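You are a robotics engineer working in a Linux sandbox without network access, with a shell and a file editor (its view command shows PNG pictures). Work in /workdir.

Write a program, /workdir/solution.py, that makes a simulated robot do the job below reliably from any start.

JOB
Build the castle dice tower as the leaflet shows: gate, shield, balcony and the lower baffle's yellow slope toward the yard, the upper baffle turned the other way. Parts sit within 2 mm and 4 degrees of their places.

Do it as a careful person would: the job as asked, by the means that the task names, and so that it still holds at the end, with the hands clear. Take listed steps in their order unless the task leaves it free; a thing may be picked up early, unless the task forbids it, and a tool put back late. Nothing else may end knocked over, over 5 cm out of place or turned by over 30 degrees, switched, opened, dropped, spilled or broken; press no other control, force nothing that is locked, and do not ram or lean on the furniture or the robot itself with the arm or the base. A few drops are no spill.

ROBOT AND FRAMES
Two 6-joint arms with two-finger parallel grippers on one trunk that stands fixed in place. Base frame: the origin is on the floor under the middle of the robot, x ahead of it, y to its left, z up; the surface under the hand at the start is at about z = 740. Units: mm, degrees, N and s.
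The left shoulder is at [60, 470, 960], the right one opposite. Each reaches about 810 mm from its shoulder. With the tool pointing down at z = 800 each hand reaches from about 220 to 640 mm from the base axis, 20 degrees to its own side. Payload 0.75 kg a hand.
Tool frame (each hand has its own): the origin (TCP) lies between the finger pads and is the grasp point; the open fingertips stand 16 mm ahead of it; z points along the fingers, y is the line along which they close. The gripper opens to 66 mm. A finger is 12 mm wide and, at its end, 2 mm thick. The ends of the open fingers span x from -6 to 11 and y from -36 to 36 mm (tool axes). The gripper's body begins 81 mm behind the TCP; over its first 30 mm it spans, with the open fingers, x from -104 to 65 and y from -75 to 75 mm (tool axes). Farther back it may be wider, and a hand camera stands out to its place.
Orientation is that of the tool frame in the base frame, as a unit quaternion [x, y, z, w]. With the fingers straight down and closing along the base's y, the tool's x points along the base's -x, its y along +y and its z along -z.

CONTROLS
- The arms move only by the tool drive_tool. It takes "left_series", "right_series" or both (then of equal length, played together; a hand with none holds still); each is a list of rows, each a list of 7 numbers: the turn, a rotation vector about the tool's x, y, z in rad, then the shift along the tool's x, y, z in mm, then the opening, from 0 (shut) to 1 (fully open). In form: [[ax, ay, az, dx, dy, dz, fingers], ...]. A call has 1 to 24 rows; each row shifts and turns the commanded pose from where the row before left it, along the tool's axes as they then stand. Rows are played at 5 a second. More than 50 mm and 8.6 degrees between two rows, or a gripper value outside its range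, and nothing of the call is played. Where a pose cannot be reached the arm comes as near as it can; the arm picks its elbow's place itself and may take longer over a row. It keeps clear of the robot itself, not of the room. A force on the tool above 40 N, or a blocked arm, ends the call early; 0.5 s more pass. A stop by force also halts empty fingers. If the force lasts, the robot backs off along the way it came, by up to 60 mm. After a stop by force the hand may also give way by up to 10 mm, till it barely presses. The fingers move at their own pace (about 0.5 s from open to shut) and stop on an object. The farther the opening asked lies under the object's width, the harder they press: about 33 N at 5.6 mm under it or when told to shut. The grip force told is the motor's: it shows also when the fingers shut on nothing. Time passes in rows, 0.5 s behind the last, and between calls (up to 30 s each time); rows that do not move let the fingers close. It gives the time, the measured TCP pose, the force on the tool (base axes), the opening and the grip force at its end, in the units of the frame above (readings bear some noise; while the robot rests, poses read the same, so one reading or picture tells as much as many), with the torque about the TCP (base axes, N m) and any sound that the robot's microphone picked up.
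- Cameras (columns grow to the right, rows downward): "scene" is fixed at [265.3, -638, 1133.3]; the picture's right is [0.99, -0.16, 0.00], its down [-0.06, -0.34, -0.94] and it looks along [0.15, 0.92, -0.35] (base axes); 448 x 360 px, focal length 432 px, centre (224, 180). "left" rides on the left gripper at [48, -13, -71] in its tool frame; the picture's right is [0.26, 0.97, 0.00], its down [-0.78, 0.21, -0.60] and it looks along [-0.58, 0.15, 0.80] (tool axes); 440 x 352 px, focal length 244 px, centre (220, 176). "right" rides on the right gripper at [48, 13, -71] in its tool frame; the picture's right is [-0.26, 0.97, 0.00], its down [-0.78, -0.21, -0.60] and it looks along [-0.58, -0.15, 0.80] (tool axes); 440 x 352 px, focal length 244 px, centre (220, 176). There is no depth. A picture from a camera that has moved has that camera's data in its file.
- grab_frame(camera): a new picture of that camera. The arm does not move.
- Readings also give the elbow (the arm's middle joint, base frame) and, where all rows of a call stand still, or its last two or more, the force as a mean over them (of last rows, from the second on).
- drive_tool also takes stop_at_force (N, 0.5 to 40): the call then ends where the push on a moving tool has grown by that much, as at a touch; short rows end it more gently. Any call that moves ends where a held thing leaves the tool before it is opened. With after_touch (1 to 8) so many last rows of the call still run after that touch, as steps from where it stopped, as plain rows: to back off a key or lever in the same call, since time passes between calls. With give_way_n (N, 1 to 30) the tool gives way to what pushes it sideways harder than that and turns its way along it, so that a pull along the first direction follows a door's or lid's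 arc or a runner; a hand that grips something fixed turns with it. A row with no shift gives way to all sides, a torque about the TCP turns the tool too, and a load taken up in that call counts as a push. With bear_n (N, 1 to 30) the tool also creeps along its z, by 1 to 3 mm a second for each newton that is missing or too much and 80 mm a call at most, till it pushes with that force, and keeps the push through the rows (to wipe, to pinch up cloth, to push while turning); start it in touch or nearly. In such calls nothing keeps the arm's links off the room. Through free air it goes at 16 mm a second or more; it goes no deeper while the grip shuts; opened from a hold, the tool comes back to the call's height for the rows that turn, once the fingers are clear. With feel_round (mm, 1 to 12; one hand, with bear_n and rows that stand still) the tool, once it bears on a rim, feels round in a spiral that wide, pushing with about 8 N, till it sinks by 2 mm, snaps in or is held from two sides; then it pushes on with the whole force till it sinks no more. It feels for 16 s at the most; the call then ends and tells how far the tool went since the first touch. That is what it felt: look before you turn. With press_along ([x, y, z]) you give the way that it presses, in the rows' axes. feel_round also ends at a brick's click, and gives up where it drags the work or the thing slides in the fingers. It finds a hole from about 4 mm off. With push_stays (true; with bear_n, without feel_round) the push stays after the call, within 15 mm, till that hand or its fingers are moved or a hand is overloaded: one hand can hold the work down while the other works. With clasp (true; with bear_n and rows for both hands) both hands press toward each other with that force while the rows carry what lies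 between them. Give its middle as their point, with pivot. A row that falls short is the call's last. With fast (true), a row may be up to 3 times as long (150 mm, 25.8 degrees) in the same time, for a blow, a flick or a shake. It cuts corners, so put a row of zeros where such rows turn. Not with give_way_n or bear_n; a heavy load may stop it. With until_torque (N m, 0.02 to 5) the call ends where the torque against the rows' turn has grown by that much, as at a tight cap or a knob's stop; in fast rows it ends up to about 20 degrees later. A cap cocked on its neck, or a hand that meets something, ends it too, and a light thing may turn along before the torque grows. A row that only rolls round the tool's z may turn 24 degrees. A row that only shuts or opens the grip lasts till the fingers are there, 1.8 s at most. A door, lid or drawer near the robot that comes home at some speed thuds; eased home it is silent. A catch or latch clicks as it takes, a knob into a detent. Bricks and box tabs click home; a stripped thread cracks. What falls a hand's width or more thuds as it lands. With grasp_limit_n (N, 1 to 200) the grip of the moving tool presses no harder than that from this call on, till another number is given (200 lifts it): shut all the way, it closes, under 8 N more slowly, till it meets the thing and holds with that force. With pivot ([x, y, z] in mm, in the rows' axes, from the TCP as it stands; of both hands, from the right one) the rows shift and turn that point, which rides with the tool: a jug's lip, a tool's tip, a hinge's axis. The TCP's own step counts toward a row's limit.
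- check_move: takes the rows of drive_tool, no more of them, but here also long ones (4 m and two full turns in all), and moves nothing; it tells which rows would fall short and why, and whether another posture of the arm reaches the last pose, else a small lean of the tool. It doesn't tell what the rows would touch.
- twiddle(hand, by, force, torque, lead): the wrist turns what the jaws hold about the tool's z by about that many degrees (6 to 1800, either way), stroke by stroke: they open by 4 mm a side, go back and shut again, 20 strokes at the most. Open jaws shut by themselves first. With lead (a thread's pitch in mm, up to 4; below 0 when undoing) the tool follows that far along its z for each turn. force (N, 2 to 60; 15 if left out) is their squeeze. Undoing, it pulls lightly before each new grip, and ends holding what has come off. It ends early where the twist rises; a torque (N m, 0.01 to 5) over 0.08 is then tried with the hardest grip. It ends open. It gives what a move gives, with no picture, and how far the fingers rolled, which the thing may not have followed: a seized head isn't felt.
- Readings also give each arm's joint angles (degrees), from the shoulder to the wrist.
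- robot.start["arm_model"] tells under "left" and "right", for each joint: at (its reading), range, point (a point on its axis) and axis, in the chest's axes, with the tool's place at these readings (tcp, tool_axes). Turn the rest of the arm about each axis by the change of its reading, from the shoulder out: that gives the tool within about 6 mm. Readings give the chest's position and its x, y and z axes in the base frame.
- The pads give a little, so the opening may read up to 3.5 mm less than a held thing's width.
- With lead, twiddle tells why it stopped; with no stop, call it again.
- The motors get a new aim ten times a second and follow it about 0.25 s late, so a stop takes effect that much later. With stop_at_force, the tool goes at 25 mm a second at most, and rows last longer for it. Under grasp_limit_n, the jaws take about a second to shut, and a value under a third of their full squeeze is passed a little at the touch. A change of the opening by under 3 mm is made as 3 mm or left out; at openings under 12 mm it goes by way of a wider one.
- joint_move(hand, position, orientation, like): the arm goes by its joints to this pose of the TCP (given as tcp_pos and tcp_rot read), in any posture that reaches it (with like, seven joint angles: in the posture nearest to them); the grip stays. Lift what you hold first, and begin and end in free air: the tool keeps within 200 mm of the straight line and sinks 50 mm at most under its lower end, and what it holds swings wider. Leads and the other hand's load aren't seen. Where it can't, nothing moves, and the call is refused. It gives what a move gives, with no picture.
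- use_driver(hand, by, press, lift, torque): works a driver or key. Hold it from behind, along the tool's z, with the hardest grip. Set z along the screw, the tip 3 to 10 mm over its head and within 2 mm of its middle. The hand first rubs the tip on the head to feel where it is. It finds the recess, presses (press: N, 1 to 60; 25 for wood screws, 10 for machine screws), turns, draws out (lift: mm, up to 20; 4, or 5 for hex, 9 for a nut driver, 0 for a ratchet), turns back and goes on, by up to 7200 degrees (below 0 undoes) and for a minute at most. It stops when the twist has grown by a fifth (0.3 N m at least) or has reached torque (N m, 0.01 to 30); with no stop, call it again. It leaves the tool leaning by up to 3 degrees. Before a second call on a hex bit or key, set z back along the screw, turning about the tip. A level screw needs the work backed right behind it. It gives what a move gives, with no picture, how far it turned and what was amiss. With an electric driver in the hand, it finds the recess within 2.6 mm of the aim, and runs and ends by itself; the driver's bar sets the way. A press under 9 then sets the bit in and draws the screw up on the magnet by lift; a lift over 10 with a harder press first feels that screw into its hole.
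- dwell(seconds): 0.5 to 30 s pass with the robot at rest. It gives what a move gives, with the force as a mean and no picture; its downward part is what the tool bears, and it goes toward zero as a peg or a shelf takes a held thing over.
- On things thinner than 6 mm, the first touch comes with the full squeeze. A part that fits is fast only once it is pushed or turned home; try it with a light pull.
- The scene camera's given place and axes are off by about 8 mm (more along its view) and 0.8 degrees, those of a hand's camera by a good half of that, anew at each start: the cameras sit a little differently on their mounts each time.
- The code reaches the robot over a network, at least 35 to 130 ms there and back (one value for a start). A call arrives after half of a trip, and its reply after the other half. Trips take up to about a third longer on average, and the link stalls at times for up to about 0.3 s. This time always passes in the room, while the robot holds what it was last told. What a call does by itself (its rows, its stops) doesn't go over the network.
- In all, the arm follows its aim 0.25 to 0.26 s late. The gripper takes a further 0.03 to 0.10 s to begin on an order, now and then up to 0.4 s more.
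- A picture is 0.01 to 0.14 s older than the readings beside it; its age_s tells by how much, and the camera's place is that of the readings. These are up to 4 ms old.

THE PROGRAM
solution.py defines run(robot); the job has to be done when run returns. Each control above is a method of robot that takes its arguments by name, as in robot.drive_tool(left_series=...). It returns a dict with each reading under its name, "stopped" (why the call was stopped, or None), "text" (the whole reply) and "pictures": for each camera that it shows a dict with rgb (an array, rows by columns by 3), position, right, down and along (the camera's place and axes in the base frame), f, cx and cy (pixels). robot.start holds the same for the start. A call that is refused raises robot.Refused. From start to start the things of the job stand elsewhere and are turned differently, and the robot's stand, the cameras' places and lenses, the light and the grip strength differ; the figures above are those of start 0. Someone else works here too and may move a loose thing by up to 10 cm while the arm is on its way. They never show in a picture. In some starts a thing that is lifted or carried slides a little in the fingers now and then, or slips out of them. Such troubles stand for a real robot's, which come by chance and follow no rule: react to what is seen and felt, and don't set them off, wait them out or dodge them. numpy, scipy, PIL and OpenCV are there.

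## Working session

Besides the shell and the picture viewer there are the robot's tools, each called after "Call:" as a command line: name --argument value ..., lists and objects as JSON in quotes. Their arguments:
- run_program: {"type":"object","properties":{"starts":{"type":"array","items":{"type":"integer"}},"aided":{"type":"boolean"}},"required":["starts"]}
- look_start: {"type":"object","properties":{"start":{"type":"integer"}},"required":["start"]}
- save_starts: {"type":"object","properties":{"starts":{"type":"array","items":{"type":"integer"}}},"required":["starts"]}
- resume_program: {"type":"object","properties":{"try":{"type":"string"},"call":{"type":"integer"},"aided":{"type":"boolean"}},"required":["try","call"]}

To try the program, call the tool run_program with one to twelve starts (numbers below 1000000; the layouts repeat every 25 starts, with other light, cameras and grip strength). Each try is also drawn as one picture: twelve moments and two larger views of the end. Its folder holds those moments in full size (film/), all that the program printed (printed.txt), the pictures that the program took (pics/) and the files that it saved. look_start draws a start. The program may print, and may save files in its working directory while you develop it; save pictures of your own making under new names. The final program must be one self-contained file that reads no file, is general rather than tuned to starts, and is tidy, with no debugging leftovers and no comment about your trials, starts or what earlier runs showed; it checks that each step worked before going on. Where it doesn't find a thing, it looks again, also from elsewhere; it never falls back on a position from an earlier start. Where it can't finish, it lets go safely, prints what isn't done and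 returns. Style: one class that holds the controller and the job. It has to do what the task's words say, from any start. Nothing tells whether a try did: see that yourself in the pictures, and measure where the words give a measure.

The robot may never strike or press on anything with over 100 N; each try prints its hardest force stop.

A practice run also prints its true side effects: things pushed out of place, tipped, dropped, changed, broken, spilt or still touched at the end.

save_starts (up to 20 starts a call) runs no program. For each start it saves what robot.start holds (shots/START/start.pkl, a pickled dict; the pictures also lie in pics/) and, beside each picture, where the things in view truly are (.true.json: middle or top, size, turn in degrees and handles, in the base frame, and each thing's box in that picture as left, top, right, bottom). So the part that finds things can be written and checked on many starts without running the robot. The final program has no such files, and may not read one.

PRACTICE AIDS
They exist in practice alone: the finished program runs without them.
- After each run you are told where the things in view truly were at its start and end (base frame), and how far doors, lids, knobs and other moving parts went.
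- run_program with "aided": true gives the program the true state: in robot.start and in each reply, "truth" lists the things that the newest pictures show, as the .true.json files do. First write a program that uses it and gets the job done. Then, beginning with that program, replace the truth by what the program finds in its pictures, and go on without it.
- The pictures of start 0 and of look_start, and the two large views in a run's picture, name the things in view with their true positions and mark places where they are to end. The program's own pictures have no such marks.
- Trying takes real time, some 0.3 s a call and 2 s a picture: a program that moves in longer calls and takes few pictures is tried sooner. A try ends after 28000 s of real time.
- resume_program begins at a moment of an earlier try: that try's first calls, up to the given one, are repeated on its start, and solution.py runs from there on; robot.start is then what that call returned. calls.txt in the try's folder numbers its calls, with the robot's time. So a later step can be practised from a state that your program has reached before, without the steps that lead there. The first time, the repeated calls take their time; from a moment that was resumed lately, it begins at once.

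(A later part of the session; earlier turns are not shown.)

```bash
cd /workdir && cat src/e_*.py
```

```text
# ---------------------------------------------------------------- the controller and the job

ARM_DOUBT = np.r_[1, 0.8, 0.8, 2, 2, 2.5, 0, 0.3, 0.4, 0, 0.3, 0, 6, 2, 2, 0.15, 0.15, 0.1, 1, 1, 1, 0.4, 0.4, 0.4]
ON_TABLE = np.array([1, 1, 0.003, 0.002, 0.002, 0.3])
CELL, MAP_LOW, MAP_HIGH = 5, (100, -800), (1200, 800)
SLOTS = 20
# The leaflet's steps after the courtyard, each with its place in the courtyard's frame.
RIM_Y = 32.2
STEPS = [("ramp", shift(0, RIM_Y, 16)), ("gate", shift(0, RIM_Y, 16)), ("baffle", shift(0, RIM_Y, 56)),
         ("shield", shift(0, RIM_Y, 72)), ("baffle", shift(0, RIM_Y, 100) @ turn("z", 180)), ("balcony", shift(0, RIM_Y, 116)),
         ("crown", shift(0, RIM_Y, 144)), ("turret", shift(21, RIM_Y + 27, 166))]
# How a part is led in: the corner that goes first and its height over the seat, the tilt towards that corner,
# and the sideways offsets with which it first clears its mate and then leans on it.
LEAD_IN = dict.fromkeys(ACROSS, Bag(corner=(25, 31, 0), at=(0, 0, 2), tilt=(5.5, 4.5), clear=2.3, lean=-1.2)) | dict(
    ramp=Bag(corner=(21.5, 27.5, 0), at=(0, 0, 2.8), tilt=(6, 5), clear=-2.3, lean=1.2),
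    gate=Bag(corner=(21.7, 0, 0), at=(0, 1.3, 23), tilt=(6, 0), clear=1.7, lean=-1.2))
# A joint rests about SAG beyond its aim, give or take its FRICTION, and moves in jerks of about JERK.
SAG = np.array([0, 0.9, 0, 0.15, 0.1, -0.1])
FRICTION = np.array([0.15, 1.2, 0.45, 0.2, 0.3, 0.22])
JERK = np.array([0.07, 0.12, 0.1, 0.15, 0.17, 0.2])
SPARE = np.array([4, 3, 15, 4, 8, 9])
BACK_OFF, LIFT = 55, 25


class Trouble(Exception):
    """A step didn't work; the scene has to be looked at again."""


class Castle:
    def __init__(self, robot):
        self.robot = robot
        self.arms = {side: Bag(side=side, slot=slice(24 * k, 24 * k + 24), errors=np.zeros(24), mount=nominal_mount(side),
                               friction=FRICTION, opening=66, held=None, table=None, parked=False, engaged=False)
                     for k, side in enumerate(SHOULDERS)}
        self.cov = np.diag(np.r_[ARM_DOUBT, ARM_DOUBT, np.zeros(6 * SLOTS)] ** 2)
        self.bodies, self.pictures, self.hints = [], [], []
        self.backdrop = self.headroom = self.site = None
        self.read(robot.start)

    # ------------------------------------------------------------ estimating

    def camera(self, pic, errors=None):
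        return true_tool(pic.arm.side, pic.q, pic.arm.errors if errors is None else errors) @ pic.arm.mount

    def add_body(self, kind, T, doubt):
        first = min(set(range(48, len(self.cov), 6)) - {body.slot.start for body in self.bodies})
        body = Bag(kind=kind, members=[(MODELS[kind], np.eye(4))], slot=slice(first, first + 6), step=-1, lead=np.inf)
        self.bodies.append(body)
        self.reset(body, T, doubt)
        return body

    def forget(self, body):
        self.bodies = [other for other in self.bodies if other is not body]

    def reset(self, body, T, doubt):
        """Gives a body a new pose; pictures taken so far say nothing more about it."""
        body.T, body.since = T, self.clock
        self.cov[body.slot], self.cov[:, body.slot] = 0, 0
        self.loosen(body, doubt)

    def loosen(self, body, doubt):
        """Admits that a body may have moved by so much along and about the base's axes."""
        axes = np.kron(np.eye(2), body.T[:3, :3])
        self.cov[body.slot, body.slot] += axes.T @ np.diag(np.square(doubt)) @ axes

    def scenery(self, pic, but=None):
        """The other bodies as the picture's camera should see them."""
        view = inverse(self.camera(pic))
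        pic.up = view[:3, 2]
        return [(m, view @ body.T @ place) for body in self.bodies if body is not but for m, place in body.members]

    def hidden_from(self, pic, body):
        """Pixels where something else stands before a body."""
        distance = norm(apply(inverse(self.camera(pic)) @ body.T, body.members[-1][0].centre))
        return pic.hand_mask | covered(pic, [(m, T) for m, T in self.scenery(pic, body) if norm(apply(T, m.centre)) < distance], 3)

    def measure(self, pic, body, hidden=None, mercy=0.6):
        """Fits a body to a picture. The verdict is "found", "absent" or "unseen"."""
        arm, members, T = pic.arm, body.members, inverse(self.camera(pic)) @ body.T
        least_paint = 0.55 if len(members) == 1 else 0.3  # the tower's inside is too dark to show its paints
        centre = apply(members[-1][1], members[-1][0].centre)
        distance = norm(apply(T, centre))
        m = Bag(verdict="unseen", H=np.zeros((6, len(self.cov))))
        if distance > 520 or apply(T, centre)[2] < 0.5 * distance - 40:
            return m
        m.H[:, arm.slot] = untwist(inverse(self.camera(pic, arm.errors + 0.01 * np.eye(24)) @ T) @ body.T).T / 0.01
        m.H[:, body.slot] = np.eye(6)
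        shake = untwist(inverse(T) @ twist(np.diag([0.25, 0.25, 0.25, 0.06, 0.06, 0.06])) @ T)
        m.noise = shake.T @ shake + np.diag(np.square([0.15, 0.15, 0.3, 0.3, 0.3, 0.15])) * (distance / 130) ** 2
        m.doubt = m.H @ self.cov @ m.H.T

        hidden = self.hidden_from(pic, body) if hidden is None else hidden
        reach = min(45, 3 * np.sqrt(np.linalg.eigvalsh(m.doubt[:3, :3])[-1]) * pic.f / distance)
        reach *= reach > 6
        match = paint_match(pic, [(model, T @ place) for model, place in members], hidden, reach, mercy)
        if match.visible < np.clip((0.5 if reach else 0.15) * match.area, 100, 2500):
            return m
        if match.score < 0.6 * least_paint * match.visible:
            m.verdict = "absent"
            return m
        others = pic.hand + self.scenery(pic, body)
        m.fit = fit(pic, members, slid(pic, T, centre, match.shift), others, 2 * (m.doubt + m.noise))
        if m.fit:
            m.match = paint_match(pic, [(model, m.fit.T @ place) for model, place in members], hidden, 0, mercy)
            m.offset = untwist(inverse(T) @ m.fit.T)
            m.verdict = "found" if m.fit.quality > 0.25 and m.match.score > least_paint * m.match.visible else "absent"
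        return m

    def absorb(self, m):
        """Kalman update of arms and bodies from one fit."""
        damping = np.linalg.inv(np.eye(6) + m.fit.info @ m.noise)
        info, pull = damping @ m.fit.info, damping @ (m.fit.pull + m.fit.info @ m.offset)
        gain = self.cov @ m.H.T @ np.linalg.inv(np.eye(6) + info @ m.doubt)
        change = gain @ pull
        self.cov -= gain @ info @ m.H @ self.cov
        self.cov = (self.cov + self.cov.T) / 2
        for arm in self.arms.values():
            arm.errors = arm.errors + change[arm.slot]
        for body in self.bodies:
            body.T = body.T @ twist(change[body.slot])

    def observe(self, pic, body):
        m = self.measure(pic, body)
        if m.verdict == "found":
            self.absorb(m)
        return m.verdict

    def observe_all(self, pic):
        view = inverse(self.camera(pic))
        return [(body, self.observe(pic, body)) for body in sorted(self.bodies, key=lambda body: norm((view @ body.T)[:2, 3]))]

    # ------------------------------------------------------------ finding the parts

    def ground(self, pic, pixels, height=0):
        """Where the pixels' rays come down to this height over the table."""
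        camera = self.camera(pic)
        ray = rays(pic, pixels) @ camera[:3, :3].T
        return camera[:3, 3] + ray * (TABLE_Z + height - camera[2, 3]) / np.minimum(ray[..., 2:], -1e-3)

    def blobs(self, pic):
        """Patches on the table that nothing known explains, and the mask of what is explained."""
        hidden = pic.hand_mask | covered(pic, self.scenery(pic), 9)
        places = self.ground(pic, grid((0, 0), pic.size, 1))
        if self.backdrop is not None:
            hidden |= on_map(self.backdrop, places) > 0
        solid = cv2.morphologyEx(((pic.odds[GREEN] < 0.5) & ~hidden).astype(np.uint8), cv2.MORPH_CLOSE, np.ones((3, 3), np.uint8))
        count, labels, stats, middles = cv2.connectedComponentsWithStats(solid)
        found = []
        for k in range(1, count):
            mask, centre = labels == k, self.ground(pic, middles[k], 15)
            distance = norm(centre - self.camera(pic)[:3, 3])
            area = stats[k, cv2.CC_STAT_AREA] * (distance / pic.f) ** 2
            if np.ptp(places[mask], axis=0).max() > 300 or not (200 < centre[0] < 860 and abs(centre[1]) < 680):
                hidden |= mask
            elif area > 180 and distance < 480:
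                found.append(Bag(mask=mask, centre=centre, distance=distance, area=area))
        return sorted(found, key=lambda blob: blob.distance), hidden

    def identify(self, pic, blob, hidden, kinds):
        """Tries each kind of part in each heading on a blob and adds the one that explains it."""
        view, pixels = inverse(self.camera(pic)), blob.mask.sum()
        paints = pic.odds[:, blob.mask].mean(1)
        guesses = []
        for kind in kinds:
            model = MODELS[kind]
            if paints[np.unique(model.paint)].sum() < 0.55 or not 0.15 < blob.area / (4 * model.half[:2].prod()) < 3.5:
                continue
            for yaw in range(0, 1 if kind == "turret" else 360, 12):
                T = shift(*blob.centre[:2], TABLE_Z) @ turn("z", yaw) @ shift(*-model.centre[:2])
                match = paint_match(pic, [(model, view @ T)], hidden, 0.5 * model.half.max() * pic.f / blob.distance)
                if match.visible > 0.6 * match.area:
                    centre = apply(T, model.centre)
                    moved = self.ground(pic, project(pic, apply(view, centre)) + match.shift, centre[2] - TABLE_Z)
                    guesses.append((match.score - 0.3 * (match.area - match.visible), kind, yaw, pose(moved - centre) @ T))
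        tried, best = [], None
        for score, kind, yaw, T in sorted(guesses, key=lambda guess: -guess[0]):
            if score < 0.3 * pixels or len(tried) == 5:
                break
            if any(kind == other and abs(wrap(yaw - angle)) < 30 for other, angle in tried):
                continue
            tried.append((kind, yaw))
            body = self.add_body(kind, T, ON_TABLE * [3, 3, 1, 1, 1, 16])
            m = self.measure(pic, body, hidden, mercy=0)
            self.forget(body)
            if m.verdict == "found" and m.match.visible > 0.7 * m.match.area and m.match.score > 0.6 * max(pixels, m.match.visible):
                merit = m.match.score / pixels + m.fit.quality
                if m.fit.quality > 0.33 and (best is None or merit > best[0]):
                    best = merit, kind, T, m
        if best is None:
            return None
        _, kind, T, m = best
        body = self.add_body(kind, T, ON_TABLE * 40)
        m.doubt = m.H @ self.cov @ m.H.T
        self.absorb(m)
        body.since = pic.clock
        return body

    def discover(self, pic, kinds):
        blobs, hidden = self.blobs(pic)
        for blob in blobs:
            if covered(pic, self.scenery(pic), 5)[blob.mask].mean() < 0.3:
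                self.identify(pic, blob, hidden, kinds)

    def review(self, body, kinds):
        """Weighs kind and front of a body over its best pictures; gives the lead over the runner-up and the support."""
        shots = []
        for pic in [pic for pic in self.pictures if pic.clock >= body.since]:
            view, hidden = inverse(self.camera(pic)), self.hidden_from(pic, body)
            shots.append((paint_match(pic, [(MODELS[body.kind], view @ body.T)], hidden).visible, pic, view, hidden))
        shots = [shot for shot in sorted(shots, key=lambda shot: -shot[0])[:6] if shot[0] > 0]
        ranking = []
        for kind in kinds:
            if abs(MODELS[kind].half[0] - MODELS[body.kind].half[0]) < 4:
                for yaw in range(0, 1 if kind == "turret" else 360, 90):
                    T = body.T @ turn("z", yaw)
                    ranking.append((sum(paint_match(pic, [(MODELS[kind], view @ T)], hidden, 1).score
                                        for _, pic, view, hidden in shots), kind, yaw))
        ranking.sort(reverse=True)
        score, body.kind, yaw = ranking[0]
        body.members, body.T = [(MODELS[body.kind], np.eye(4))], body.T @ turn("z", yaw)
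        if yaw:
            self.loosen(body, ON_TABLE * 3)
        body.lead = score - (ranking[1][0] if len(ranking) > 1 else 0)
        body.support = score / max(1, sum(shot[0] for shot in shots))

    def map_table(self):
        """Where the table is bare in the pictures, and where the leaflet and other big things stand."""
        cells = grid(MAP_LOW, MAP_HIGH, CELL)
        points = np.concatenate([cells, np.full(cells.shape[:2] + (1,), TABLE_Z)], -1)
        green, seen = np.zeros(cells.shape[:2]), np.zeros(cells.shape[:2])
        for pic in self.pictures:
            local = apply(inverse(self.camera(pic)), points)
            at = np.where(local[..., 2:] > 20, project(pic, local), -9).astype(np.float32)
            clear = cv2.remap((~pic.hand_mask).astype(np.uint8), at[..., 0], at[..., 1], cv2.INTER_NEAREST)
            green += clear * (cv2.remap(pic.odds[GREEN], at[..., 0], at[..., 1], cv2.INTER_LINEAR) > 0.7)
            seen += clear
        bare = (green > 0.25 * seen).astype(np.uint8)
        bare = cv2.morphologyEx(bare, cv2.MORPH_OPEN, np.ones((3, 3), np.uint8))
        count, labels, stats, _ = cv2.connectedComponentsWithStats(bare)
        table = labels == 1 + stats[1:, cv2.CC_STAT_AREA].argmax()
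        for body in self.bodies:
            model = MODELS[body.kind]
            table |= (np.abs(apply(inverse(body.T), points) - model.centre)[..., :2] < model.half[:2] + 12).all(-1)
        backdrop = cv2.morphologyEx((~table).astype(np.uint8), cv2.MORPH_OPEN, np.ones((27, 27), np.uint8))
        self.backdrop = cv2.dilate(backdrop, np.ones((7, 7), np.uint8)) & ~table
        self.room = CELL * cv2.distanceTransform(1 - self.backdrop, cv2.DIST_L2, 5)
        tall = self.backdrop & (seen > 0) & (cells[..., 0] > 560)
        self.headroom = CELL * cv2.distanceTransform(1 - tall, cv2.DIST_L2, 5)

    def loose(self, kind=None):
        return [body for body in self.bodies if kind in (None, body.kind) and len(body.members) == 1]

    def missing(self):
        have = [model for body in self.bodies for model, _ in body.members]
        have += [MODELS[arm.held.kind] for arm in self.arms.values() if arm.held]
        return [kind for kind, count in STOCK.items() if sum(model is MODELS[kind] for model in have) < count]

    def take_stock(self, new):
        """Finds the parts in the pictures so far; gives the kinds still missing."""
        missing = list(STOCK)
        self.pictures += new
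        for pictures in (new, self.pictures):
            for pic in pictures:
                if pictures is new:
                    self.observe_all(pic)
                self.discover(pic, missing)
            for body in self.bodies:
                body.since = 0
                self.review(body, STOCK)
            for kind, count in STOCK.items():
                for k, body in enumerate(sorted(self.loose(kind), key=lambda body: -body.support)):
                    if k >= count or body.support < 0.5:
                        self.forget(body)
            self.map_table()
            missing = self.missing()
            if not missing:
                break
        return missing
```

```bash
cd /workdir && cat src/f_*.py
```

```text
    # ------------------------------------------------------------ moving

    def note(self, text):
        print(f"{self.clock:6.1f} s  {text}")

    def read(self, reply):
        self.clock = reply["clock"]
        for side, arm in self.arms.items():
            arm.reading = pose(reply[side + "_tcp_pos"], Rotation.from_quat(reply[side + "_tcp_rot"]).as_matrix())
            arm.q, arm.gap = joints_for(side, arm.reading), reply[side + "_finger_gap"]
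            arm.angles = reply[side + "_joint angles"]

    def tool(self, arm, q=None):
        return true_tool(arm.side, arm.q if q is None else q, arm.errors)

    def take_aim(self, arm):
        """Makes the arm's commanded pose known: the rows of drive_tool count from it."""
        arm.aim, arm.sag = arm.reading, SAG
        self.read(self.robot.joint_move(hand=arm.side, position=arm.aim[:3, 3].tolist(), like=list(arm.angles),
                                        orientation=Rotation.from_matrix(arm.aim[:3, :3]).as_quat().tolist()))

    def play(self, arm, aims):
        rows = []
        for aim in aims:
            step = untwist(inverse(arm.aim) @ aim)
            count = int(max(norm(step[:3]) / 48, norm(step[3:]) / 8.4)) + 1
            for between in [arm.aim @ twist(step * k / count) for k in range(1, count)] + [aim]:
                d, arm.aim = untwist(inverse(arm.aim) @ between), between
                rows.append([*np.radians(d[3:]).tolist(), *d[:3].tolist(), arm.opening / 66])
        arm.parked = False
        for first in range(0, len(rows), 24):
            reply = self.robot.drive_tool(**{arm.side + "_series": rows[first:first + 24]})
            self.read(reply)
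            if reply["stopped"]:
                arm.aim = None
            if arm.held and self.slipped(arm):
                raise Trouble(f"the {arm.held.kind} slipped out of the {arm.side} hand")
            if reply["stopped"]:
                raise Trouble(f"the {arm.side} arm was stopped: {reply['stopped']}")

    def slipped(self, arm):
        return arm.gap < arm.held.gap - max(2, 0.2 * arm.held.gap)

    def set_fingers(self, arm, opening):
        if opening != arm.opening:
            arm.opening = opening
            self.play(arm, [arm.aim] * 3)

    def follow(self, arm, path, free=True):
        """Takes the joints through these readings, one a row, aiming ahead by their friction, which free moves teach."""
        path = np.where(np.abs(path - arm.q).max(0) > 0.5 * JERK, path, arm.q)
        way, aims = np.zeros(6), []
        for before, q in zip([arm.q, *path], path):
            way = np.where(np.abs(q - before) > 0.002, np.sign(q - before), way)
            aims.append(q + way * arm.friction)
        # The last aim takes the pull off the joints, so that they don't creep on.
        self.play(arm, links(arm.side, np.array(aims + aims[-1:] * 2 + [path[-1]]) - arm.sag)[2])
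        overshoot = free * way * np.clip(arm.q - path[-1], -0.6, 0.6)
        arm.sag = arm.sag + 0.25 * way * overshoot
        arm.friction = np.clip(arm.friction - 0.2 * overshoot, 0.4 * FRICTION, 3 * FRICTION)

    def glide(self, arm, T, step=9, free=True):
        """Moves the tool along a short straight line."""
        start = self.tool(arm)
        d = untwist(inverse(start) @ T)
        shares = np.linspace(0, 1, int(max(norm(d[:3]) / step, norm(d[3:]) / 4)) + 2)[1:, None]
        path = readings_for(arm.side, start @ twist(d * shares), arm.errors)
        if not within_limits(path).all():
            raise Trouble(f"the {arm.side} arm can't follow a straight line here")
        self.follow(arm, path, free)

    def settle(self, arm, T, point, slack, tries, free=True):
        """Nudges single joints until the frame `point` of the tool is within the slack of its place at T."""
        for attempt in range(tries + 1):
            now = self.tool(arm) @ point
            motion = untwist(inverse(now) @ self.tool(arm, arm.q + 0.01 * np.eye(6)) @ point).T / 0.01 / np.c_[slack]
            error = untwist(inverse(now) @ T @ point) / slack
            if norm(error) < 1 + 0.06 * attempt or attempt == tries:
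                return norm(error)
            options = []
            for used in map(np.array, itertools.product((False, True), repeat=6)):
                d = used * np.linalg.solve((motion * used).T @ (motion * used) + np.eye(6), (motion * used).T @ error)
                if used.any() and (np.abs(d) > 0.5 * JERK)[used].all():
                    options.append((norm(error - motion @ d) ** 2 + 0.5 * ((motion * JERK * used) ** 2).sum(), d))
            if not options:
                return norm(error)
            self.follow(arm, arm.q + min(options, key=lambda option: option[0])[1][None], free)

    # ------------------------------------------------------------ keeping clear

    def obstacles(self, *but):
        return [(m, body.T @ place) for body in self.bodies if not any(body is other for other in but) for m, place in body.members]

    def clearance(self, arm, q, gap, obstacles, held=None):
        """Least room round arm, hand and held part at each of the postures q."""
        balls = hand_points(gap)
        if held:
            balls = np.vstack([balls, np.c_[apply(held.T, SKINS[held.kind]), np.full(len(SKINS[held.kind]), 3)]])
        elbow, wrist, _ = links(arm.side, q)
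        forearm = np.linspace(wrist[:, :3, 3], elbow[:, :3, 3], 9, axis=1)
        points = np.concatenate([apply(self.tool(arm, q), balls[:, :3]), forearm], 1)
        radii = np.r_[balls[:, 3], np.full(9, 52)] + np.zeros(points.shape[:2])
        height = points[..., 2] - TABLE_Z
        room = np.minimum(height, norm(np.maximum(points[..., ::2] - STAND_EDGE, 0))) - radii
        if self.headroom is not None:
            leaning = points - np.clip(height - radii, 0, 270)[..., None] * [0.3, 0, 0]
            room = np.minimum(room, np.maximum(on_map(self.headroom, leaning), height - 275) - radii - 4)
        for model, T in obstacles:
            near = norm(points - apply(T, model.centre)) < norm(model.half) + radii + 20
            room[near] = np.minimum(room[near], distance_to(model, apply(inverse(T), points[near])) - radii[near])
        return room.min(1)

    def can_take(self, arm, poses, gap, obstacles, held=None):
        q = readings_for(arm.side, poses, arm.errors)
        return bool(within_limits(q, SPARE / 2).all()) and self.clearance(arm, q, gap, obstacles, held).min() > 0

    def steps_between(self, arm, a, b):
        tools = links(arm.side, np.linspace(a, b, 5))[2]
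        steps = untwist(inverse(tools[:-1]) @ tools[1:])
        return max(norm(steps[:, :3]).sum() / 32, norm(steps[:, 3:]).sum() / 6.5)

    def route(self, arm, goal):
        """Postures to pass on a short clear way to the posture goal."""
        obstacles = self.obstacles()
        ends = np.array([arm.q, goal])
        tools = links(arm.side, ends)[2]
        inward = np.stack([-np.cos(np.radians(ends[:, 0])), -np.sin(np.radians(ends[:, 0])), [0, 0]], -1)
        nodes = [joints_for(arm.side, pose(inward * pull + [0, 0, rise]) @ tools)
                 for rise in (25, 50, 100, 160, 230) for pull in (0, 70, 170)]
        nodes += [joints_for(arm.side, self.over_table(arm, reach, ends[:, 0], z)) * [1, 1, 1, 1, 1, 0] + ends * [0, 0, 0, 0, 0, 1]
                  for reach, z in ((330, 900), (330, 1040), (480, 1030))]
        nodes = np.vstack(nodes)
        nodes = nodes[within_limits(nodes, SPARE / 2)]
        nodes = np.vstack([ends, nodes[self.clearance(arm, nodes, arm.gap, obstacles, arm.held) > 8]])
        room = np.minimum(self.clearance(arm, nodes, arm.gap, obstacles, arm.held) - 2, 10)
        places = links(arm.side, nodes)[2][:, :3, 3]
        lengths = norm(places[:, None] - places) + 1.5 * np.abs(nodes[:, None] - nodes).max(-1) + 50
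        queue, done = [(0, 0, [0])], set()
        while queue:
            _, length, path = heapq.heappop(queue)
            here = path[-1]
            if here in done:
                continue
            if here:
                a, b = nodes[path[-2]], nodes[here]
                count = int(3 * self.steps_between(arm, a, b)) + 2
                need = np.minimum(np.minimum(room[path[-2]] + 1.5 * np.arange(count), room[here] + 1.5 * np.arange(count)[::-1]), 10)
                if (self.clearance(arm, np.linspace(a, b, count), arm.gap, obstacles, arm.held) < need).any():
                    continue
            if here == 1:
                return nodes[path[1:]]
            done.add(here)
            for k in set(range(len(nodes))) - done:
                heapq.heappush(queue, (length + lengths[here, k] + lengths[k, 1] * (k != 1), length + lengths[here, k], path + [k]))
        raise Trouble(f"no clear way for the {arm.side} arm")

    def over_table(self, arm, reach, swing, z):
        """Tool pose pointing down, so far from the shoulder and in this direction."""
        return shift(*SHOULDERS[arm.side][:2], z) @ turn("z", swing) @ shift(x=reach) @ DOWN

    def travel(self, arm, T):
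        for other in self.arms.values():
            if other is not arm:
                self.park(other)
        self.go(arm, T)

    def go(self, arm, T):
        goal = readings_for(arm.side, T, arm.errors)
        if not within_limits(goal):
            raise Trouble(f"out of the {arm.side} arm's reach")
        for q in self.route(arm, goal):
            self.follow(arm, np.linspace(arm.q, q, int(self.steps_between(arm, arm.q, q)) + 2)[1:])

    def park(self, arm):
        if not arm.parked:
            self.go(arm, self.over_table(arm, 300, -4 * np.sign(SHOULDERS[arm.side][1]), 960))
            arm.parked = True

    # ------------------------------------------------------------ looking

    def snap(self, arm):
        shot = self.robot.grab_frame(camera=arm.side)["pictures"][arm.side]
        return Bag(arm=arm, q=arm.q, gap=arm.gap, shot=shot, clock=self.clock)

    def develop(self, pic):
        vars(pic).update(vars(make_picture(pic.shot, pic.arm.table)))
        pic.up = inverse(self.camera(pic))[:3, 2]
        pic.hand = finger_scene(pic.arm.mount, pic.gap)
        if pic.arm.held:
            self.follow_held(pic)
            pic.hand.append((MODELS[pic.arm.held.kind], inverse(pic.arm.mount) @ pic.arm.held.T))
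        pic.hand_mask = covered(pic, pic.hand)
        pic.arm.picture = pic
        return pic

    def look(self, arm):
        return self.develop(self.snap(arm))

    def follow_held(self, pic):
        """Finds how the held part sits in the fingers; it may have slid along them."""
        arm, held = pic.arm, pic.arm.held
        model, others, fingers = MODELS[held.kind], pic.hand + self.scenery(pic), covered(pic, pic.hand, 3)
        tries = [(0, (0.7, 0.5, 0.7, 0.6, 1, 0.6)), (0, (3, 0.8, 3, 1, 4, 1)), (0, (7, 1, 7, 2, 10, 2))]
        tries += [(pivot, (4, 1, 4, 2, 7, 2)) for pivot in (-15, 15, -30, 30, -45, 45, -60, 60, -75, 75)]
        best, merit = None, 0
        for pivot, doubt in tries:
            if pivot == -15 and best and best.quality > 0.33:
                break
            T = shift(3, 0, 12) @ turn("y", pivot) @ shift(-3, 0, -12) @ held.T
            spread = untwist(inverse(T) @ twist(np.diag(doubt)) @ T)
            found = fit(pic, [(model, np.eye(4))], inverse(arm.mount) @ T, others, spread.T @ spread)
            if found:
                score = found.quality * paint_match(pic, [(model, found.T)], fingers, mercy=0.5).score
                if score > merit * (1.2 if pivot else 1.07):
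                    best, merit = found, score
        held.quality = best.quality if best else 0
        if held.quality > 0.25:
            held.T = arm.mount @ best.T

    def viewpoints(self, wanted, count):
        """Tool poses from which the cameras best see the wanted cells of the table (which they discount)."""
        cells = grid(MAP_LOW, MAP_HIGH, CELL)[::4, ::4]
        points = np.concatenate([cells, np.full(cells.shape[:2] + (1,), TABLE_Z + 15)], -1)
        options, obstacles = [], self.obstacles()
        for arm in self.arms.values():
            shot = self.robot.start["pictures"][arm.side]
            lens = make_picture(shot, 0)
            blind = np.pad(covered(lens, finger_scene(arm.mount, 66)), 1, constant_values=True)
            free = cv2.distanceTransform((~blind).astype(np.uint8), cv2.DIST_L2, 3)
            for reach, swing, z in itertools.product((250, 310, 370, 430, 490), range(0, 73, 8), (940, 1000)):
                T = self.over_table(arm, reach, -swing * np.sign(SHOULDERS[arm.side][1]), z)
                if T[0, 3] > 205 and self.can_take(arm, np.array([T, shift(z=-20) @ T]), 66, obstacles):
                    local = apply(inverse(T @ arm.mount), points)
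                    at = np.where(local[..., 2:] > 20, project(lens, local), -9).astype(np.float32)
                    border = cv2.remap(free, at[..., 0], at[..., 1], cv2.INTER_NEAREST) * norm(local) / lens.f
                    options.append((arm, T, np.clip((border - 25) / 25, 0, 1) * np.clip((480 - norm(local)) / 200, 0, 1)))
        chosen = []
        for _ in range(count):
            arm, T, sees = options.pop(int(np.argmax([(sees * wanted).sum() for _, _, sees in options])))
            wanted *= 1 - 0.85 * sees
            chosen.append((arm, T))
        return sorted(chosen, key=lambda view: (view[0].side, -abs(view[1][1, 3])))

    def survey(self):
        """Looks over the table until all parts are found; the first pictures also calibrate the cameras."""
        x, y = np.moveaxis(grid(MAP_LOW, MAP_HIGH, CELL)[::4, ::4], -1, 0)
        wanted = ((x > 220) & (x < 780) & (np.abs(y) < 580)) * np.where(np.abs(y) < 420, 1, 0.5)
        for count in (14, 6, 6, 6):
            raw = []
            for arm, T in self.viewpoints(wanted, count):
                self.travel(arm, T)
                raw.append(self.snap(arm))
            for arm in self.arms.values():
                if arm.table is None:
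                    shots = [pic.shot for pic in raw if pic.arm is arm] + [self.robot.start["pictures"][arm.side]]
                    arm.table = table_colour(shots)
                    brightest = dict(shots[0], rgb=np.max([shot["rgb"] for shot in shots], 0))
                    arm.mount = find_mount(make_picture(brightest, arm.table), arm.side, arm.gap)
            missing = self.take_stock([self.develop(pic) for pic in raw])
            if not missing:
                return
            self.note(f"still looking for: {', '.join(missing)}")
```

```bash
cd /workdir && cat src/g_*.py
```

```text
    def sight(self, arm, body):
        """Looks at a body that is about to be worked on; it is given up as moved if it isn't there."""
        pic = self.look(arm)
        verdict = self.observe(pic, body)
        if verdict != "found":
            self.hints.append(body.T[:3, 3])
            if len(body.members) == 1:
                self.forget(body)
            raise Trouble(f"the {body.kind} isn't where it was")
        for other in self.bodies:
            if other is not body:
                self.observe(pic, other)

    def look_again(self):
        """Searches for missing parts, first round the places where they were last."""
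        cells = grid(MAP_LOW, MAP_HIGH, CELL)[::4, ::4]
        near = sum(np.exp(-(norm(cells - hint[:2]) / 110) ** 2) for hint in self.hints)
        wanted = (near + 0.02) * (self.backdrop[::4, ::4] == 0)
        for count in (2, 2, 4, 8):
            for arm, T in self.viewpoints(wanted, count):
                self.travel(arm, T)
                pic, known = self.look(arm), len(self.bodies)
                self.pictures.append(pic)
                self.observe_all(pic)
                self.discover(pic, self.missing())
                for body in self.bodies[known:]:
                    self.review(body, [body.kind])
                if not self.missing():
                    self.hints = []
                    return
        raise Trouble(f"can't find the {' and the '.join(self.missing())}")

    # ------------------------------------------------------------ planning

    @property
    def tower(self):
        return next(body for body in self.bodies if body.kind == "yard")

    def in_reach(self, arm, tools):
        """Whether the arm reaches these tool poses, and also backed off and lifted from them."""
        poses = np.array([tools, tools @ shift(z=-BACK_OFF), shift(z=LIFT) @ tools])
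        return within_limits(readings_for(arm.side, poses, arm.errors), SPARE).all(0)

    def has_room(self, arm, kind, T, tool, grip, obstacles):
        """Whether the open hand gets to this tool pose at a part at T, and the part can be lifted."""
        empty, laden = tool @ shift(z=np.array([0, -12, -25, -BACK_OFF])), shift(z=np.array([6, LIFT])) @ tool
        if not (self.can_take(arm, empty, grip.opening, obstacles + [(MODELS[kind], T)]) and self.can_take(arm, laden, grip.width, obstacles)):
            return False
        apart = [(m, place) for m, place in obstacles if distance_to(m, apply(inverse(place) @ T, SKINS[kind])).min() > 3]
        return self.can_take(arm, laden, grip.width, apart, Bag(kind=kind, T=grip.held))

    def ways_to_take(self, kind, T, grips, obstacles):
        """Arms and grips for a part at the pose T, the easiest first."""
        tools, options = T @ np.array([grip.approach for grip in grips]), []
        for arm in self.arms.values():
            q = readings_for(arm.side, tools, arm.errors)
            strain = np.abs(q[:, 5]) / 400 + np.abs(q[:, 3]) / 60 + 15 / q[:, 2]
            options += [(grips[k].cost + strain[k], arm, k) for k in np.flatnonzero(self.in_reach(arm, tools))]
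        for _, arm, k in sorted(options, key=lambda option: option[0]):
            if self.has_room(arm, kind, T, tools[k], grips[k], obstacles):
                yield arm, grips[k]

    def queue(self):
        """The loose parts in the order of the steps still to do."""
        parts = []
        for step in range(len(self.tower.members) - 1, len(STEPS)):
            free = [body for body in self.loose(STEPS[step][0]) if not any(body is other for other in parts)]
            parts.append(min(free, key=lambda body: norm(body.T[:3, 3] - self.site[:3, 3])))
            parts[-1].step = step
        return parts

    def place_for(self, arm, grip, step):
        """The step's place in the courtyard's frame (the turret's heading is free), if the arm reaches it."""
        kind, place = STEPS[step]
        places = place @ turn("z", np.arange(0, 360 if kind == "turret" else 1, 15))
        tools = self.site @ places @ inverse(grip.held)
        q = readings_for(arm.side, tools, arm.errors)
        for k in np.argsort(0.03 * np.abs(q[:, 5]) - q[:, 2]):
            if self.in_reach(arm, tools[k]) and self.can_take(arm, tools[k:k + 1], grip.opening, []):
                return places[k]
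        return None

    def planned_tower(self, steps):
        return [(MODELS["yard"], self.site)] + [(MODELS[kind], self.site @ place) for kind, place in STEPS[:steps]]

    def direct_way(self, body, T):
        """Arm, grip and place to bring a part from the pose T to the tower when its turn comes."""
        gone = [other for other in self.bodies if other.step <= body.step]
        for arm, grip in self.ways_to_take(body.kind, T, FITTING_GRIPS[body.kind], self.planned_tower(body.step) + self.obstacles(*gone)):
            place = self.place_for(arm, grip, body.step)
            if place is not None:
                return arm, grip, place
        return None

    def suits(self, sites):
        """Whether both arms can build a whole tower on courtyards at these poses."""
        good = (sites @ [0, RIM_Y, 0, 1])[..., 0] > 275
        for arm, (kind, place) in itertools.product(self.arms.values(), (STEPS[0], STEPS[-2])):
            good &= np.any([self.in_reach(arm, sites @ place @ inverse(grip.held)) for grip in FITTING_GRIPS[kind][:2]], 0)
        return good

    def distances(self, sites, body):
        """Room between a part and courtyards at these poses."""
        local = apply(inverse(sites) @ body.T, SKINS[body.kind])
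        return norm(np.maximum(np.abs(local[..., :2]) - MODELS["yard"].half[:2], 0)).min(-1)

    def plan_move(self, body, targets, costs, obstacles, accept=lambda T: True, ways=None):
        """Arm, grip and target for moving a part to one of the target poses."""
        options = []
        ways = ways or self.ways_to_take(body.kind, body.T, MOVING_GRIPS[body.kind], self.obstacles(body))
        for rank, (arm, grip) in enumerate(itertools.islice(ways, 10)):
            tools = targets @ inverse(grip.held)
            q = readings_for(arm.side, tools, arm.errors)
            total = np.where(self.in_reach(arm, tools), costs + 0.4 * grip.cost + 0.03 * rank + np.abs(q[:, 3]) / 80, np.inf)
            options += [(total[k], arm, grip, targets[k]) for k in np.argsort(total)[:40] if total[k] < np.inf]
        for _, arm, grip, T in sorted(options, key=lambda option: option[0]):
            if self.has_room(arm, body.kind, T, T @ inverse(grip.held), grip, obstacles(T)) and accept(T):
                return arm, grip, T
        return None

    def plan_site(self):
        """A move of the courtyard to where both arms reach the tower, with few parts in the way."""
        x, y, yaw = np.mgrid[290:351:10, -20:21:10, 0:360:10].reshape(3, -1)
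        sites = shift(x, y, TABLE_Z) @ turn("z", yaw) @ shift(y=-RIM_Y)
        costs = np.hypot(x - 60, np.abs(y) + 470) / 25
        margins = on_map(self.room, apply(sites, SKINS["yard"])).min(1)
        costs += np.maximum(25 - margins, 0) / 10
        parts = [body for body in self.bodies if body is not self.tower]
        for body in parts:
            costs += np.maximum(self.distances(sites, body) < 15, 0.7 * (np.hypot(x - body.T[0, 3], y - body.T[1, 3]) < 135))
        for arm in self.arms.values():
            costs += sum(1.0 - self.in_reach(arm, sites @ STEPS[-2][1] @ inverse(grip.held)) for grip in FITTING_GRIPS["crown"][:2])
        good = self.suits(sites) & (margins > 0)
        return self.plan_move(self.tower, sites[good], costs[good],
                              lambda T: self.obstacles(self.tower, *[b for b in parts if self.distances(T, b) < 15]))

    def free_spots(self, kind, obstacles):
        """Poses on the table well away from its edges and from the obstacles, with a cost for each."""
        spots = grid((270, -560), (570, 561), 20).reshape(-1, 2)
        points = np.c_[spots, np.full(len(spots), TABLE_Z + 8)]
        room = np.min([norm(np.maximum(np.abs(apply(inverse(T), points) - m.centre)[:, :2] - m.half[:2], 0)) for m, T in obstacles], 0)
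        room -= norm(MODELS[kind].half[:2])
        reach = np.min([norm(spots - shoulder[:2]) for shoulder in SHOULDERS.values()], 0)
        edge = on_map(self.room, spots)
        costs = (3 * np.exp(-room / 20) + 3 * np.exp((55 - edge) / 20) + ((reach - 400) / 110) ** 2
                 + 3 * np.exp((140 - norm(spots - apply(self.site, [0, RIM_Y, 0])[:2])) / 30))
        best = [k for k in np.argsort(costs) if room[k] > 12 and edge[k] > 50][:160]
        poses = shift(*spots[best].T[..., None], TABLE_Z) @ turn("z", np.arange(0, 360, 15))
        return poses.reshape(-1, 4, 4), np.repeat(costs[best], 24)

    def plan_aside(self, body):
        """A move of a part to a spot from which it can go straight to the tower."""
        obstacles = self.obstacles(body) + self.planned_tower(0)
        spots, costs = self.free_spots(body.kind, obstacles)
        costs = costs + norm(spots[:, :2, 3] - body.T[:2, 3]) / 400
        return self.plan_move(body, spots, costs, lambda T: obstacles, lambda T: self.direct_way(body, T))

    def blockers(self, body):
        """The parts that hinder taking a body, for the grip that has fewest."""
        others = [other for other in self.loose() if other is not body and other is not self.tower]
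        ways = self.ways_to_take(body.kind, body.T, MOVING_GRIPS[body.kind], self.obstacles(body, *others))
        groups = [[other for other in others if not self.has_room(arm, body.kind, body.T, body.T @ grip.approach, grip,
                                                                  [(MODELS[other.kind], other.T)])]
                  for arm, grip in itertools.islice(ways, 12)]
        return min(filter(None, groups), key=len, default=[])

    def next_action(self):
        """What to do next: make room, move the courtyard or put the next part on."""
        tower = self.tower
        self.site, site_move = tower.T, None
        if len(tower.members) == 1 and not self.suits(tower.T):
            site_move = self.plan_site()
            self.site = site_move[2] if site_move else shift(310, -RIM_Y, TABLE_Z)
        parts = self.queue()
        if self.site is tower.T:
            awkward = [body for body in parts if not self.direct_way(body, body.T)]
        elif site_move:
            awkward = [body for body in parts if self.distances(self.site, body) < 15]
            if not awkward:
                return lambda: self.move(tower, *site_move)
        else:
            awkward = self.blockers(tower)
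        for _ in range(3):
            for body in sorted(awkward, key=lambda body: body.T[0, 3]):
                move = self.plan_aside(body)
                if move:
                    return lambda: self.move(body, *move)
            way = self.site is tower.T and self.direct_way(parts[0], parts[0].T)
            if way:
                return lambda: self.build_on(parts[0], *way)
            awkward = [other for body in awkward for other in self.blockers(body)]
        raise Trouble(f"found no way to get at the {parts[0].kind if self.site is tower.T else 'yard'}")

    # ------------------------------------------------------------ handling the parts

    def take(self, arm, body, grip):
        self.set_fingers(arm, grip.opening)
        planned = body.T
        self.travel(arm, planned @ grip.approach @ shift(z=-BACK_OFF))
        self.loosen(body, ON_TABLE * [3, 3, 1, 1, 1, 15])
        self.sight(arm, body)
        if body.lead < 150:
            kind = body.kind
            self.pictures.append(arm.picture)
            self.review(body, STOCK)
            if body.kind != kind or abs(wrap(heading(body.T) - heading(planned))) > 45:
                raise Trouble(f"took another view of the {kind}")
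        slack, arm.engaged = np.array([1.5, 1.2, 2.5, 1.5, 1.5, 1.5]), True
        self.glide(arm, body.T @ grip.approach @ shift(z=-40))
        self.settle(arm, body.T @ grip.approach @ shift(z=-40), np.eye(4), 1.3 * slack, 3)
        self.glide(arm, body.T @ grip.approach)
        self.settle(arm, body.T @ grip.approach, np.eye(4), slack, 3)
        self.sight(arm, body)
        off = untwist(inverse(self.tool(arm)) @ body.T @ grip.approach) * [1, 0, 1, 0, 1, 0]
        self.set_fingers(arm, 0)
        if abs(arm.gap + 1 - grip.width) > 3:
            self.set_fingers(arm, grip.opening)
            self.loosen(body, ON_TABLE * 8)
            raise Trouble(f"no proper grip on the {body.kind}")
        self.forget(body)
        arm.held = Bag(kind=body.kind, T=twist(off) @ grip.held, gap=arm.gap, grip=grip)
        self.withdraw(arm)
        self.look(arm)

    def withdraw(self, arm):
        """Takes the hand out from among the parts: a held part straight up, empty fingers back along their length."""
        self.glide(arm, shift(z=LIFT) @ self.tool(arm) if arm.held else self.tool(arm) @ shift(z=-BACK_OFF))
        if arm.held and self.clearance(arm, arm.q[None], arm.gap, self.obstacles(), arm.held)[0] < 0:
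            self.glide(arm, shift(z=15) @ self.tool(arm))
        arm.engaged = False

    def let_go(self, arm, T, doubt):
        """Leaves the held part, expected at the pose T, and backs off."""
        held, arm.held = arm.held, None
        body = self.add_body(held.kind, T, doubt)
        self.set_fingers(arm, held.grip.opening)
        self.withdraw(arm)
        return body

    def holds(self, arm):
        """The present grip, allowing for all, part or none of the way the part has turned in it; the table does the rest."""
        held, pads = arm.held, shift(3, 0, 12)
        turned = untwist(inverse(pads) @ held.T @ inverse(held.grip.held) @ pads) * [0, 0, 0, 1, 1, 0]
        return [Bag(**vars(held.grip) | dict(held=pads @ twist(-share * turned) @ inverse(pads) @ held.T, cost=share * norm(turned)))
                for share in (0, 0.25, 0.5, 1) if share * norm(turned) < 25]

    def put_down(self, arm, T):
        def tool(rise):
            tools = shift(z=rise) @ T @ inverse(np.array([grip.held for grip in self.holds(arm)]))
            return next((tool for tool in tools if self.can_take(arm, tool[None], arm.gap, [])), tools[-1])

        self.travel(arm, tool(LIFT))
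        self.observe_all(self.look(arm))
        arm.engaged = True
        self.glide(arm, tool(6))
        self.settle(arm, tool(6), arm.held.T, np.array([2, 2, 2.5, 1, 1, 1.5]), 2)
        self.glide(arm, shift(z=-7.5) @ tool(6), 3, False)
        T = self.tool(arm) @ arm.held.T
        self.sight(arm, self.let_go(arm, shift(*T[:2, 3], TABLE_Z) @ turn("z", heading(T)), ON_TABLE * 4))

    def move(self, body, arm, grip, T):
        self.note(f"moving the {body.kind} with the {arm.side} hand")
        self.take(arm, body, grip)
        self.put_down(arm, T)

    def lookout(self, arm, tool):
        """A tool pose near the given one from which the tower's top shows best past the held part."""
        pic, best = Bag(**vars(arm.picture)), (np.inf, shift(z=LIFT) @ tool)
        obstacles, tower = self.obstacles(), self.tower
        for x, y, z in itertools.product((-40, -20, 0, 30), (-45, 0, 45), (22, 45)):
            T = shift(z=z) @ tool @ shift(x, y)
            if self.can_take(arm, T[None], arm.gap, obstacles, arm.held):
                view = inverse(T @ arm.mount) @ tower.T
                pic.up, count = view[:3, 2], len(tower.members)
                e = outline(pic, [(m, view @ place) for m, place in tower.members] + pic.hand, range(max(0, count - 2), count))
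                motion = edge_motion(pic, e, inverse(T @ arm.mount) @ tool @ arm.held.T)
                doubt = np.linalg.inv((motion.T * e.weight / 8) @ motion + np.diag([0.1, 0.1, 0.5, 4, 4, 0.3]))
                best = min(best, (np.trace(doubt[:3, :3]) + (x * x + y * y + z * z) / 300 ** 2, T), key=lambda option: option[0])
        return best[1]

    def tool_for(self, arm, place, rise=0):
        return self.tower.T @ shift(z=rise) @ place @ inverse(arm.held.T)

    def standoff(self, place, T):
        """How high the highest corner of a part at T stands over its place on the tower."""
        miss = untwist(inverse(self.tower.T @ place) @ T)
        self.trace("standoff", miss)
        return miss[2] + 0.5 * np.abs(miss[3:5]).sum()

    def approach(self, arm, place):
        """Brings the held part just over a place and looks at both once more."""
        for _ in range(3):
            self.glide(arm, self.tool_for(arm, place, 9))
            self.sight(arm, self.tower)
            if norm(untwist(inverse(self.tool(arm)) @ self.tool_for(arm, place, 9)) * [1, 1, 0.6, 1.5, 1.5, 1.5]) < 5:
                return

    def lead_in(self, arm, place):
        """Dips one corner of the tilted part past its mate and leans it there, which lines up the other corners."""
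        way = LEAD_IN[arm.held.kind]
        side = np.sign(apply(inverse(self.tower.T @ place), SHOULDERS[arm.side]) * way.corner)
        corner = shift(*side * way.corner)
        tilted = corner @ turn("y", side[0] * way.tilt[0]) @ turn("x", -side[1] * way.tilt[1]) @ inverse(corner)
        clear, lean = (place @ shift(*way.at + side * offset) @ tilted for offset in (way.clear, way.lean))
        self.approach(arm, clear)
        self.settle(arm, self.tool_for(arm, clear, 8), arm.held.T @ corner, np.array([1.1, 1.1, 3, 1.2, 1.2, 1]), 4)
        for target, free in ((clear, True), (lean, False)):
            self.glide(arm, self.tool_for(arm, target), 3, free)
            self.settle(arm, self.tool_for(arm, target), arm.held.T @ corner, np.array([1.4, 1.4, 1.3, 1.5, 1.5, 1.5]), 3, free)
        if arm.held.kind == "gate":
            self.glide(arm, self.tool_for(arm, place @ shift(y=1), 17), 2, False)
            if self.standoff(place, self.tool(arm) @ arm.held.T) > 22:
                return
            self.sight(arm, self.tower)
            if self.standoff(place, self.tool(arm) @ arm.held.T) > 22:
                return
            self.glide(arm, self.tool_for(arm, place @ shift(y=0.6), 8), 3)
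            self.settle(arm, self.tool_for(arm, place @ shift(y=0.6), 8), arm.held.T, np.array([1.2, 0.8, 3, 1.2, 1.2, 1]), 3)
        self.glide(arm, self.tool_for(arm, place, -1.5), 1.5, False)

    def slip_on(self, arm, place):
        """Aims the turret closely and lowers it by the shoulder alone, which is the steadiest way."""
        self.approach(arm, place @ shift(z=6))
        self.settle(arm, self.tool_for(arm, place, 11), arm.held.T, np.array([0.5, 0.5, 2, 2, 2, 20]), 10)
        angle = np.degrees(13 / norm(self.tool(arm)[:2, 3] - SHOULDERS[arm.side][:2]))
        self.follow(arm, arm.q + np.linspace(0, 1, 7)[1:, None] * [0, angle, 0, 0, 0, 0], False)

    def seat(self, arm, place):
        """Lowers the held part into its place; gives whether it went in."""
        kind = arm.held.kind
        over = 21 if kind == "gate" else 2
        self.travel(arm, self.lookout(arm, self.tool_for(arm, place, over)))
        self.sight(arm, self.tower)
        arm.engaged = True
        for _ in range(6):
            if norm(untwist(arm.held.T @ inverse(arm.held.grip.held))[3:]) > 16:
                break
            self.glide(arm, self.tool_for(arm, place, over + 17))
            (self.slip_on if kind == "turret" else self.lead_in)(arm, place)
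            self.loosen(self.tower, ON_TABLE * 1.5)
            self.sight(arm, self.tower)
            self.trace("TRY", kind)
            if self.standoff(place, self.tool(arm) @ arm.held.T) < 3.2:
                return True
        return False

    def build_on(self, body, arm, grip, place):
        self.note(f"putting the {body.kind} on with the {arm.side} hand")
        self.take(arm, body, grip)
        if not self.seat(arm, place):
            raise Trouble(f"the {body.kind} doesn't go in")
        tower = self.tower
        body = self.let_go(arm, tower.T @ place, [1.5, 1.5, 2, 2.5, 2.5, 2])
        self.loosen(tower, ON_TABLE * 1.5)
        pic = self.look(arm)
        self.observe(pic, tower)
        verdict = self.observe(pic, body)
        miss = untwist(inverse(tower.T @ place) @ body.T)
        self.trace("placed", verdict, miss)
        if verdict != "found" or norm(miss[:2]) > 2.5 or self.standoff(place, body.T) > (4.5 if body.kind == "ramp" else 3.2):
            raise Trouble(f"the {body.kind} doesn't sit right")
        self.forget(body)
        tower.members.append((MODELS[body.kind], place @ twist(np.clip(miss, -0.5, 0.5) * [1, 1, 0, 0, 0, 1])))

    # ------------------------------------------------------------ the job

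    def trace(self, *values):
        pass

    def begin(self):
        for arm in self.arms.values():
            self.take_aim(arm)
        self.survey()

    def done(self):
        return any(len(body.members) > len(STEPS) for body in self.bodies)

    def recover(self):
        """Brings both hands into a known state, empty and clear of the parts."""
        for arm in self.arms.values():
            if arm.aim is None:
                self.take_aim(arm)
            if arm.held and self.slipped(arm):
                self.hints.append((self.tool(arm) @ arm.held.T)[:3, 3])
                arm.held = None
            if not arm.held and arm.opening == 0:
                self.set_fingers(arm, 24 if arm.gap < 12 else 66)
            if arm.engaged:
                self.withdraw(arm)
            if arm.held:
                obstacles = self.obstacles()
                spots, costs = self.free_spots(arm.held.kind, obstacles)
                move = self.plan_move(arm.held, spots, costs, lambda T: obstacles, ways=[(arm, grip) for grip in self.holds(arm)])
                if not move:
                    raise Trouble(f"no room to put the {arm.held.kind} down")
                self.put_down(arm, move[2])

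    def advance(self):
        self.recover()
        if self.missing():
            self.look_again()
        else:
            self.next_action()()

    def attempt(self, action):
        try:
            action()
            return True
        except (Trouble, self.robot.Refused) as trouble:
            self.note(str(trouble))
            return False

    def work(self):
        troubles = 0
        for _ in range(80):
            if self.done() or troubles >= 20:
                break
            troubles += not self.attempt(self.advance if self.backdrop is not None else self.begin)
        self.finish()

    def finish(self):
        if not any(self.attempt(self.recover) for _ in range(3)):
            self.note("a hand isn't clear")
        for arm in self.arms.values():
            self.attempt(lambda: self.park(arm))
        built = max([len(body.members) - 1 for body in self.bodies], default=0)
        print("Not done: " + ", ".join(kind for kind, _ in STEPS[built:]) if built < len(STEPS) else "The tower is built.")


def run(robot):
    Castle(robot).work()
```

```bash
cd /workdir && cat tries.py sm.sh && ls runs | tail -8 && python tries.py 019 | head -80
```

```text
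import re,sys,glob,numpy as np
np.set_printoptions(suppress=True,precision=1,linewidth=200,floatmode='fixed')
def vec(l): return np.array(re.findall(r'-?\d+\.\d*(?:e-?\d+)?',l[l.rindex('['):]),float)
tot={}
for f in sum([sorted(glob.glob(f'runs/{a}*/log.txt')) for a in sys.argv[1:]],[]):
    L=open(f).read().split('\n'); out=[]
    for i,l in enumerate(L):
        if '] TRY' in l:
            k=l.split()[-1]; m=vec(L[i+1]); s=m[2]+0.5*np.abs(m[3:5]).sum(); ok=s<3.2
            out.append(f"{k[:3]}{'+' if ok else '-'}{s:.1f}"+('' if ok else f"@{l.split()[0][1:]}")); tot.setdefault(k,[]).append(ok)
    print(f[5:-8],' '.join(out))
print({k:f'{sum(v)}/{len(v)}' for k,v in tot.items()})
#!/bin/bash
# summary of runs: sm.sh 017
for d in /workdir/runs/$1_start*; do echo "== $d"; grep -v "^  \|found" $d/log.txt | sed 's/ with the / /; s/ hand$//; s/putting the /+/; s/moving the /mv /; s/ on / /' | awk '{printf "%s | ", $0} END {print ""}' | sed 's/\[\([0-9]*\) [0-9]*s [0-9]*r\]/\1/g' | cut -c1-1500; done
017_start3
017_start4
017_start5
017_start6
018_start4
018_start5
019_start3
019_start5
019_start3 ram+2.2 ram-6.3@113 ram-3.3@121 ram+2.6 ram-3.3@145 ram-6.3@157 ram-6.2@168 ram-5.4@180 ram-5.9@190 ram-5.2@200 ram-4.3@231 ram-4.3@245 ram-5.8@255 ram+2.2 ram+2.0 ram+2.4 gat-26.7@324 gat-6.1@340 gat+2.4 gat-4.1@374 gat+1.3 gat+1.3
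019_start5 ram+2.2 ram+1.5 ram+2.3 gat-6.1@142 gat+1.0 gat-26.5@165 gat+1.0 gat-26.0@198 gat+1.0 baf+1.7 baf+1.5 baf+1.5 shi+0.9 shi+1.1 shi+0.8 baf+1.2 baf+0.9 baf+0.2 bal+0.7 bal+0.9 bal+0.9 cro+1.0 cro+0.9 cro+0.8 tur+0.7 tur+0.4 tur+1.0
{'ramp': '8/19', 'gate': '6/12', 'baffle': '6/6', 'shield': '3/3', 'balcony': '3/3', 'crown': '3/3', 'turret': '3/3'}
```

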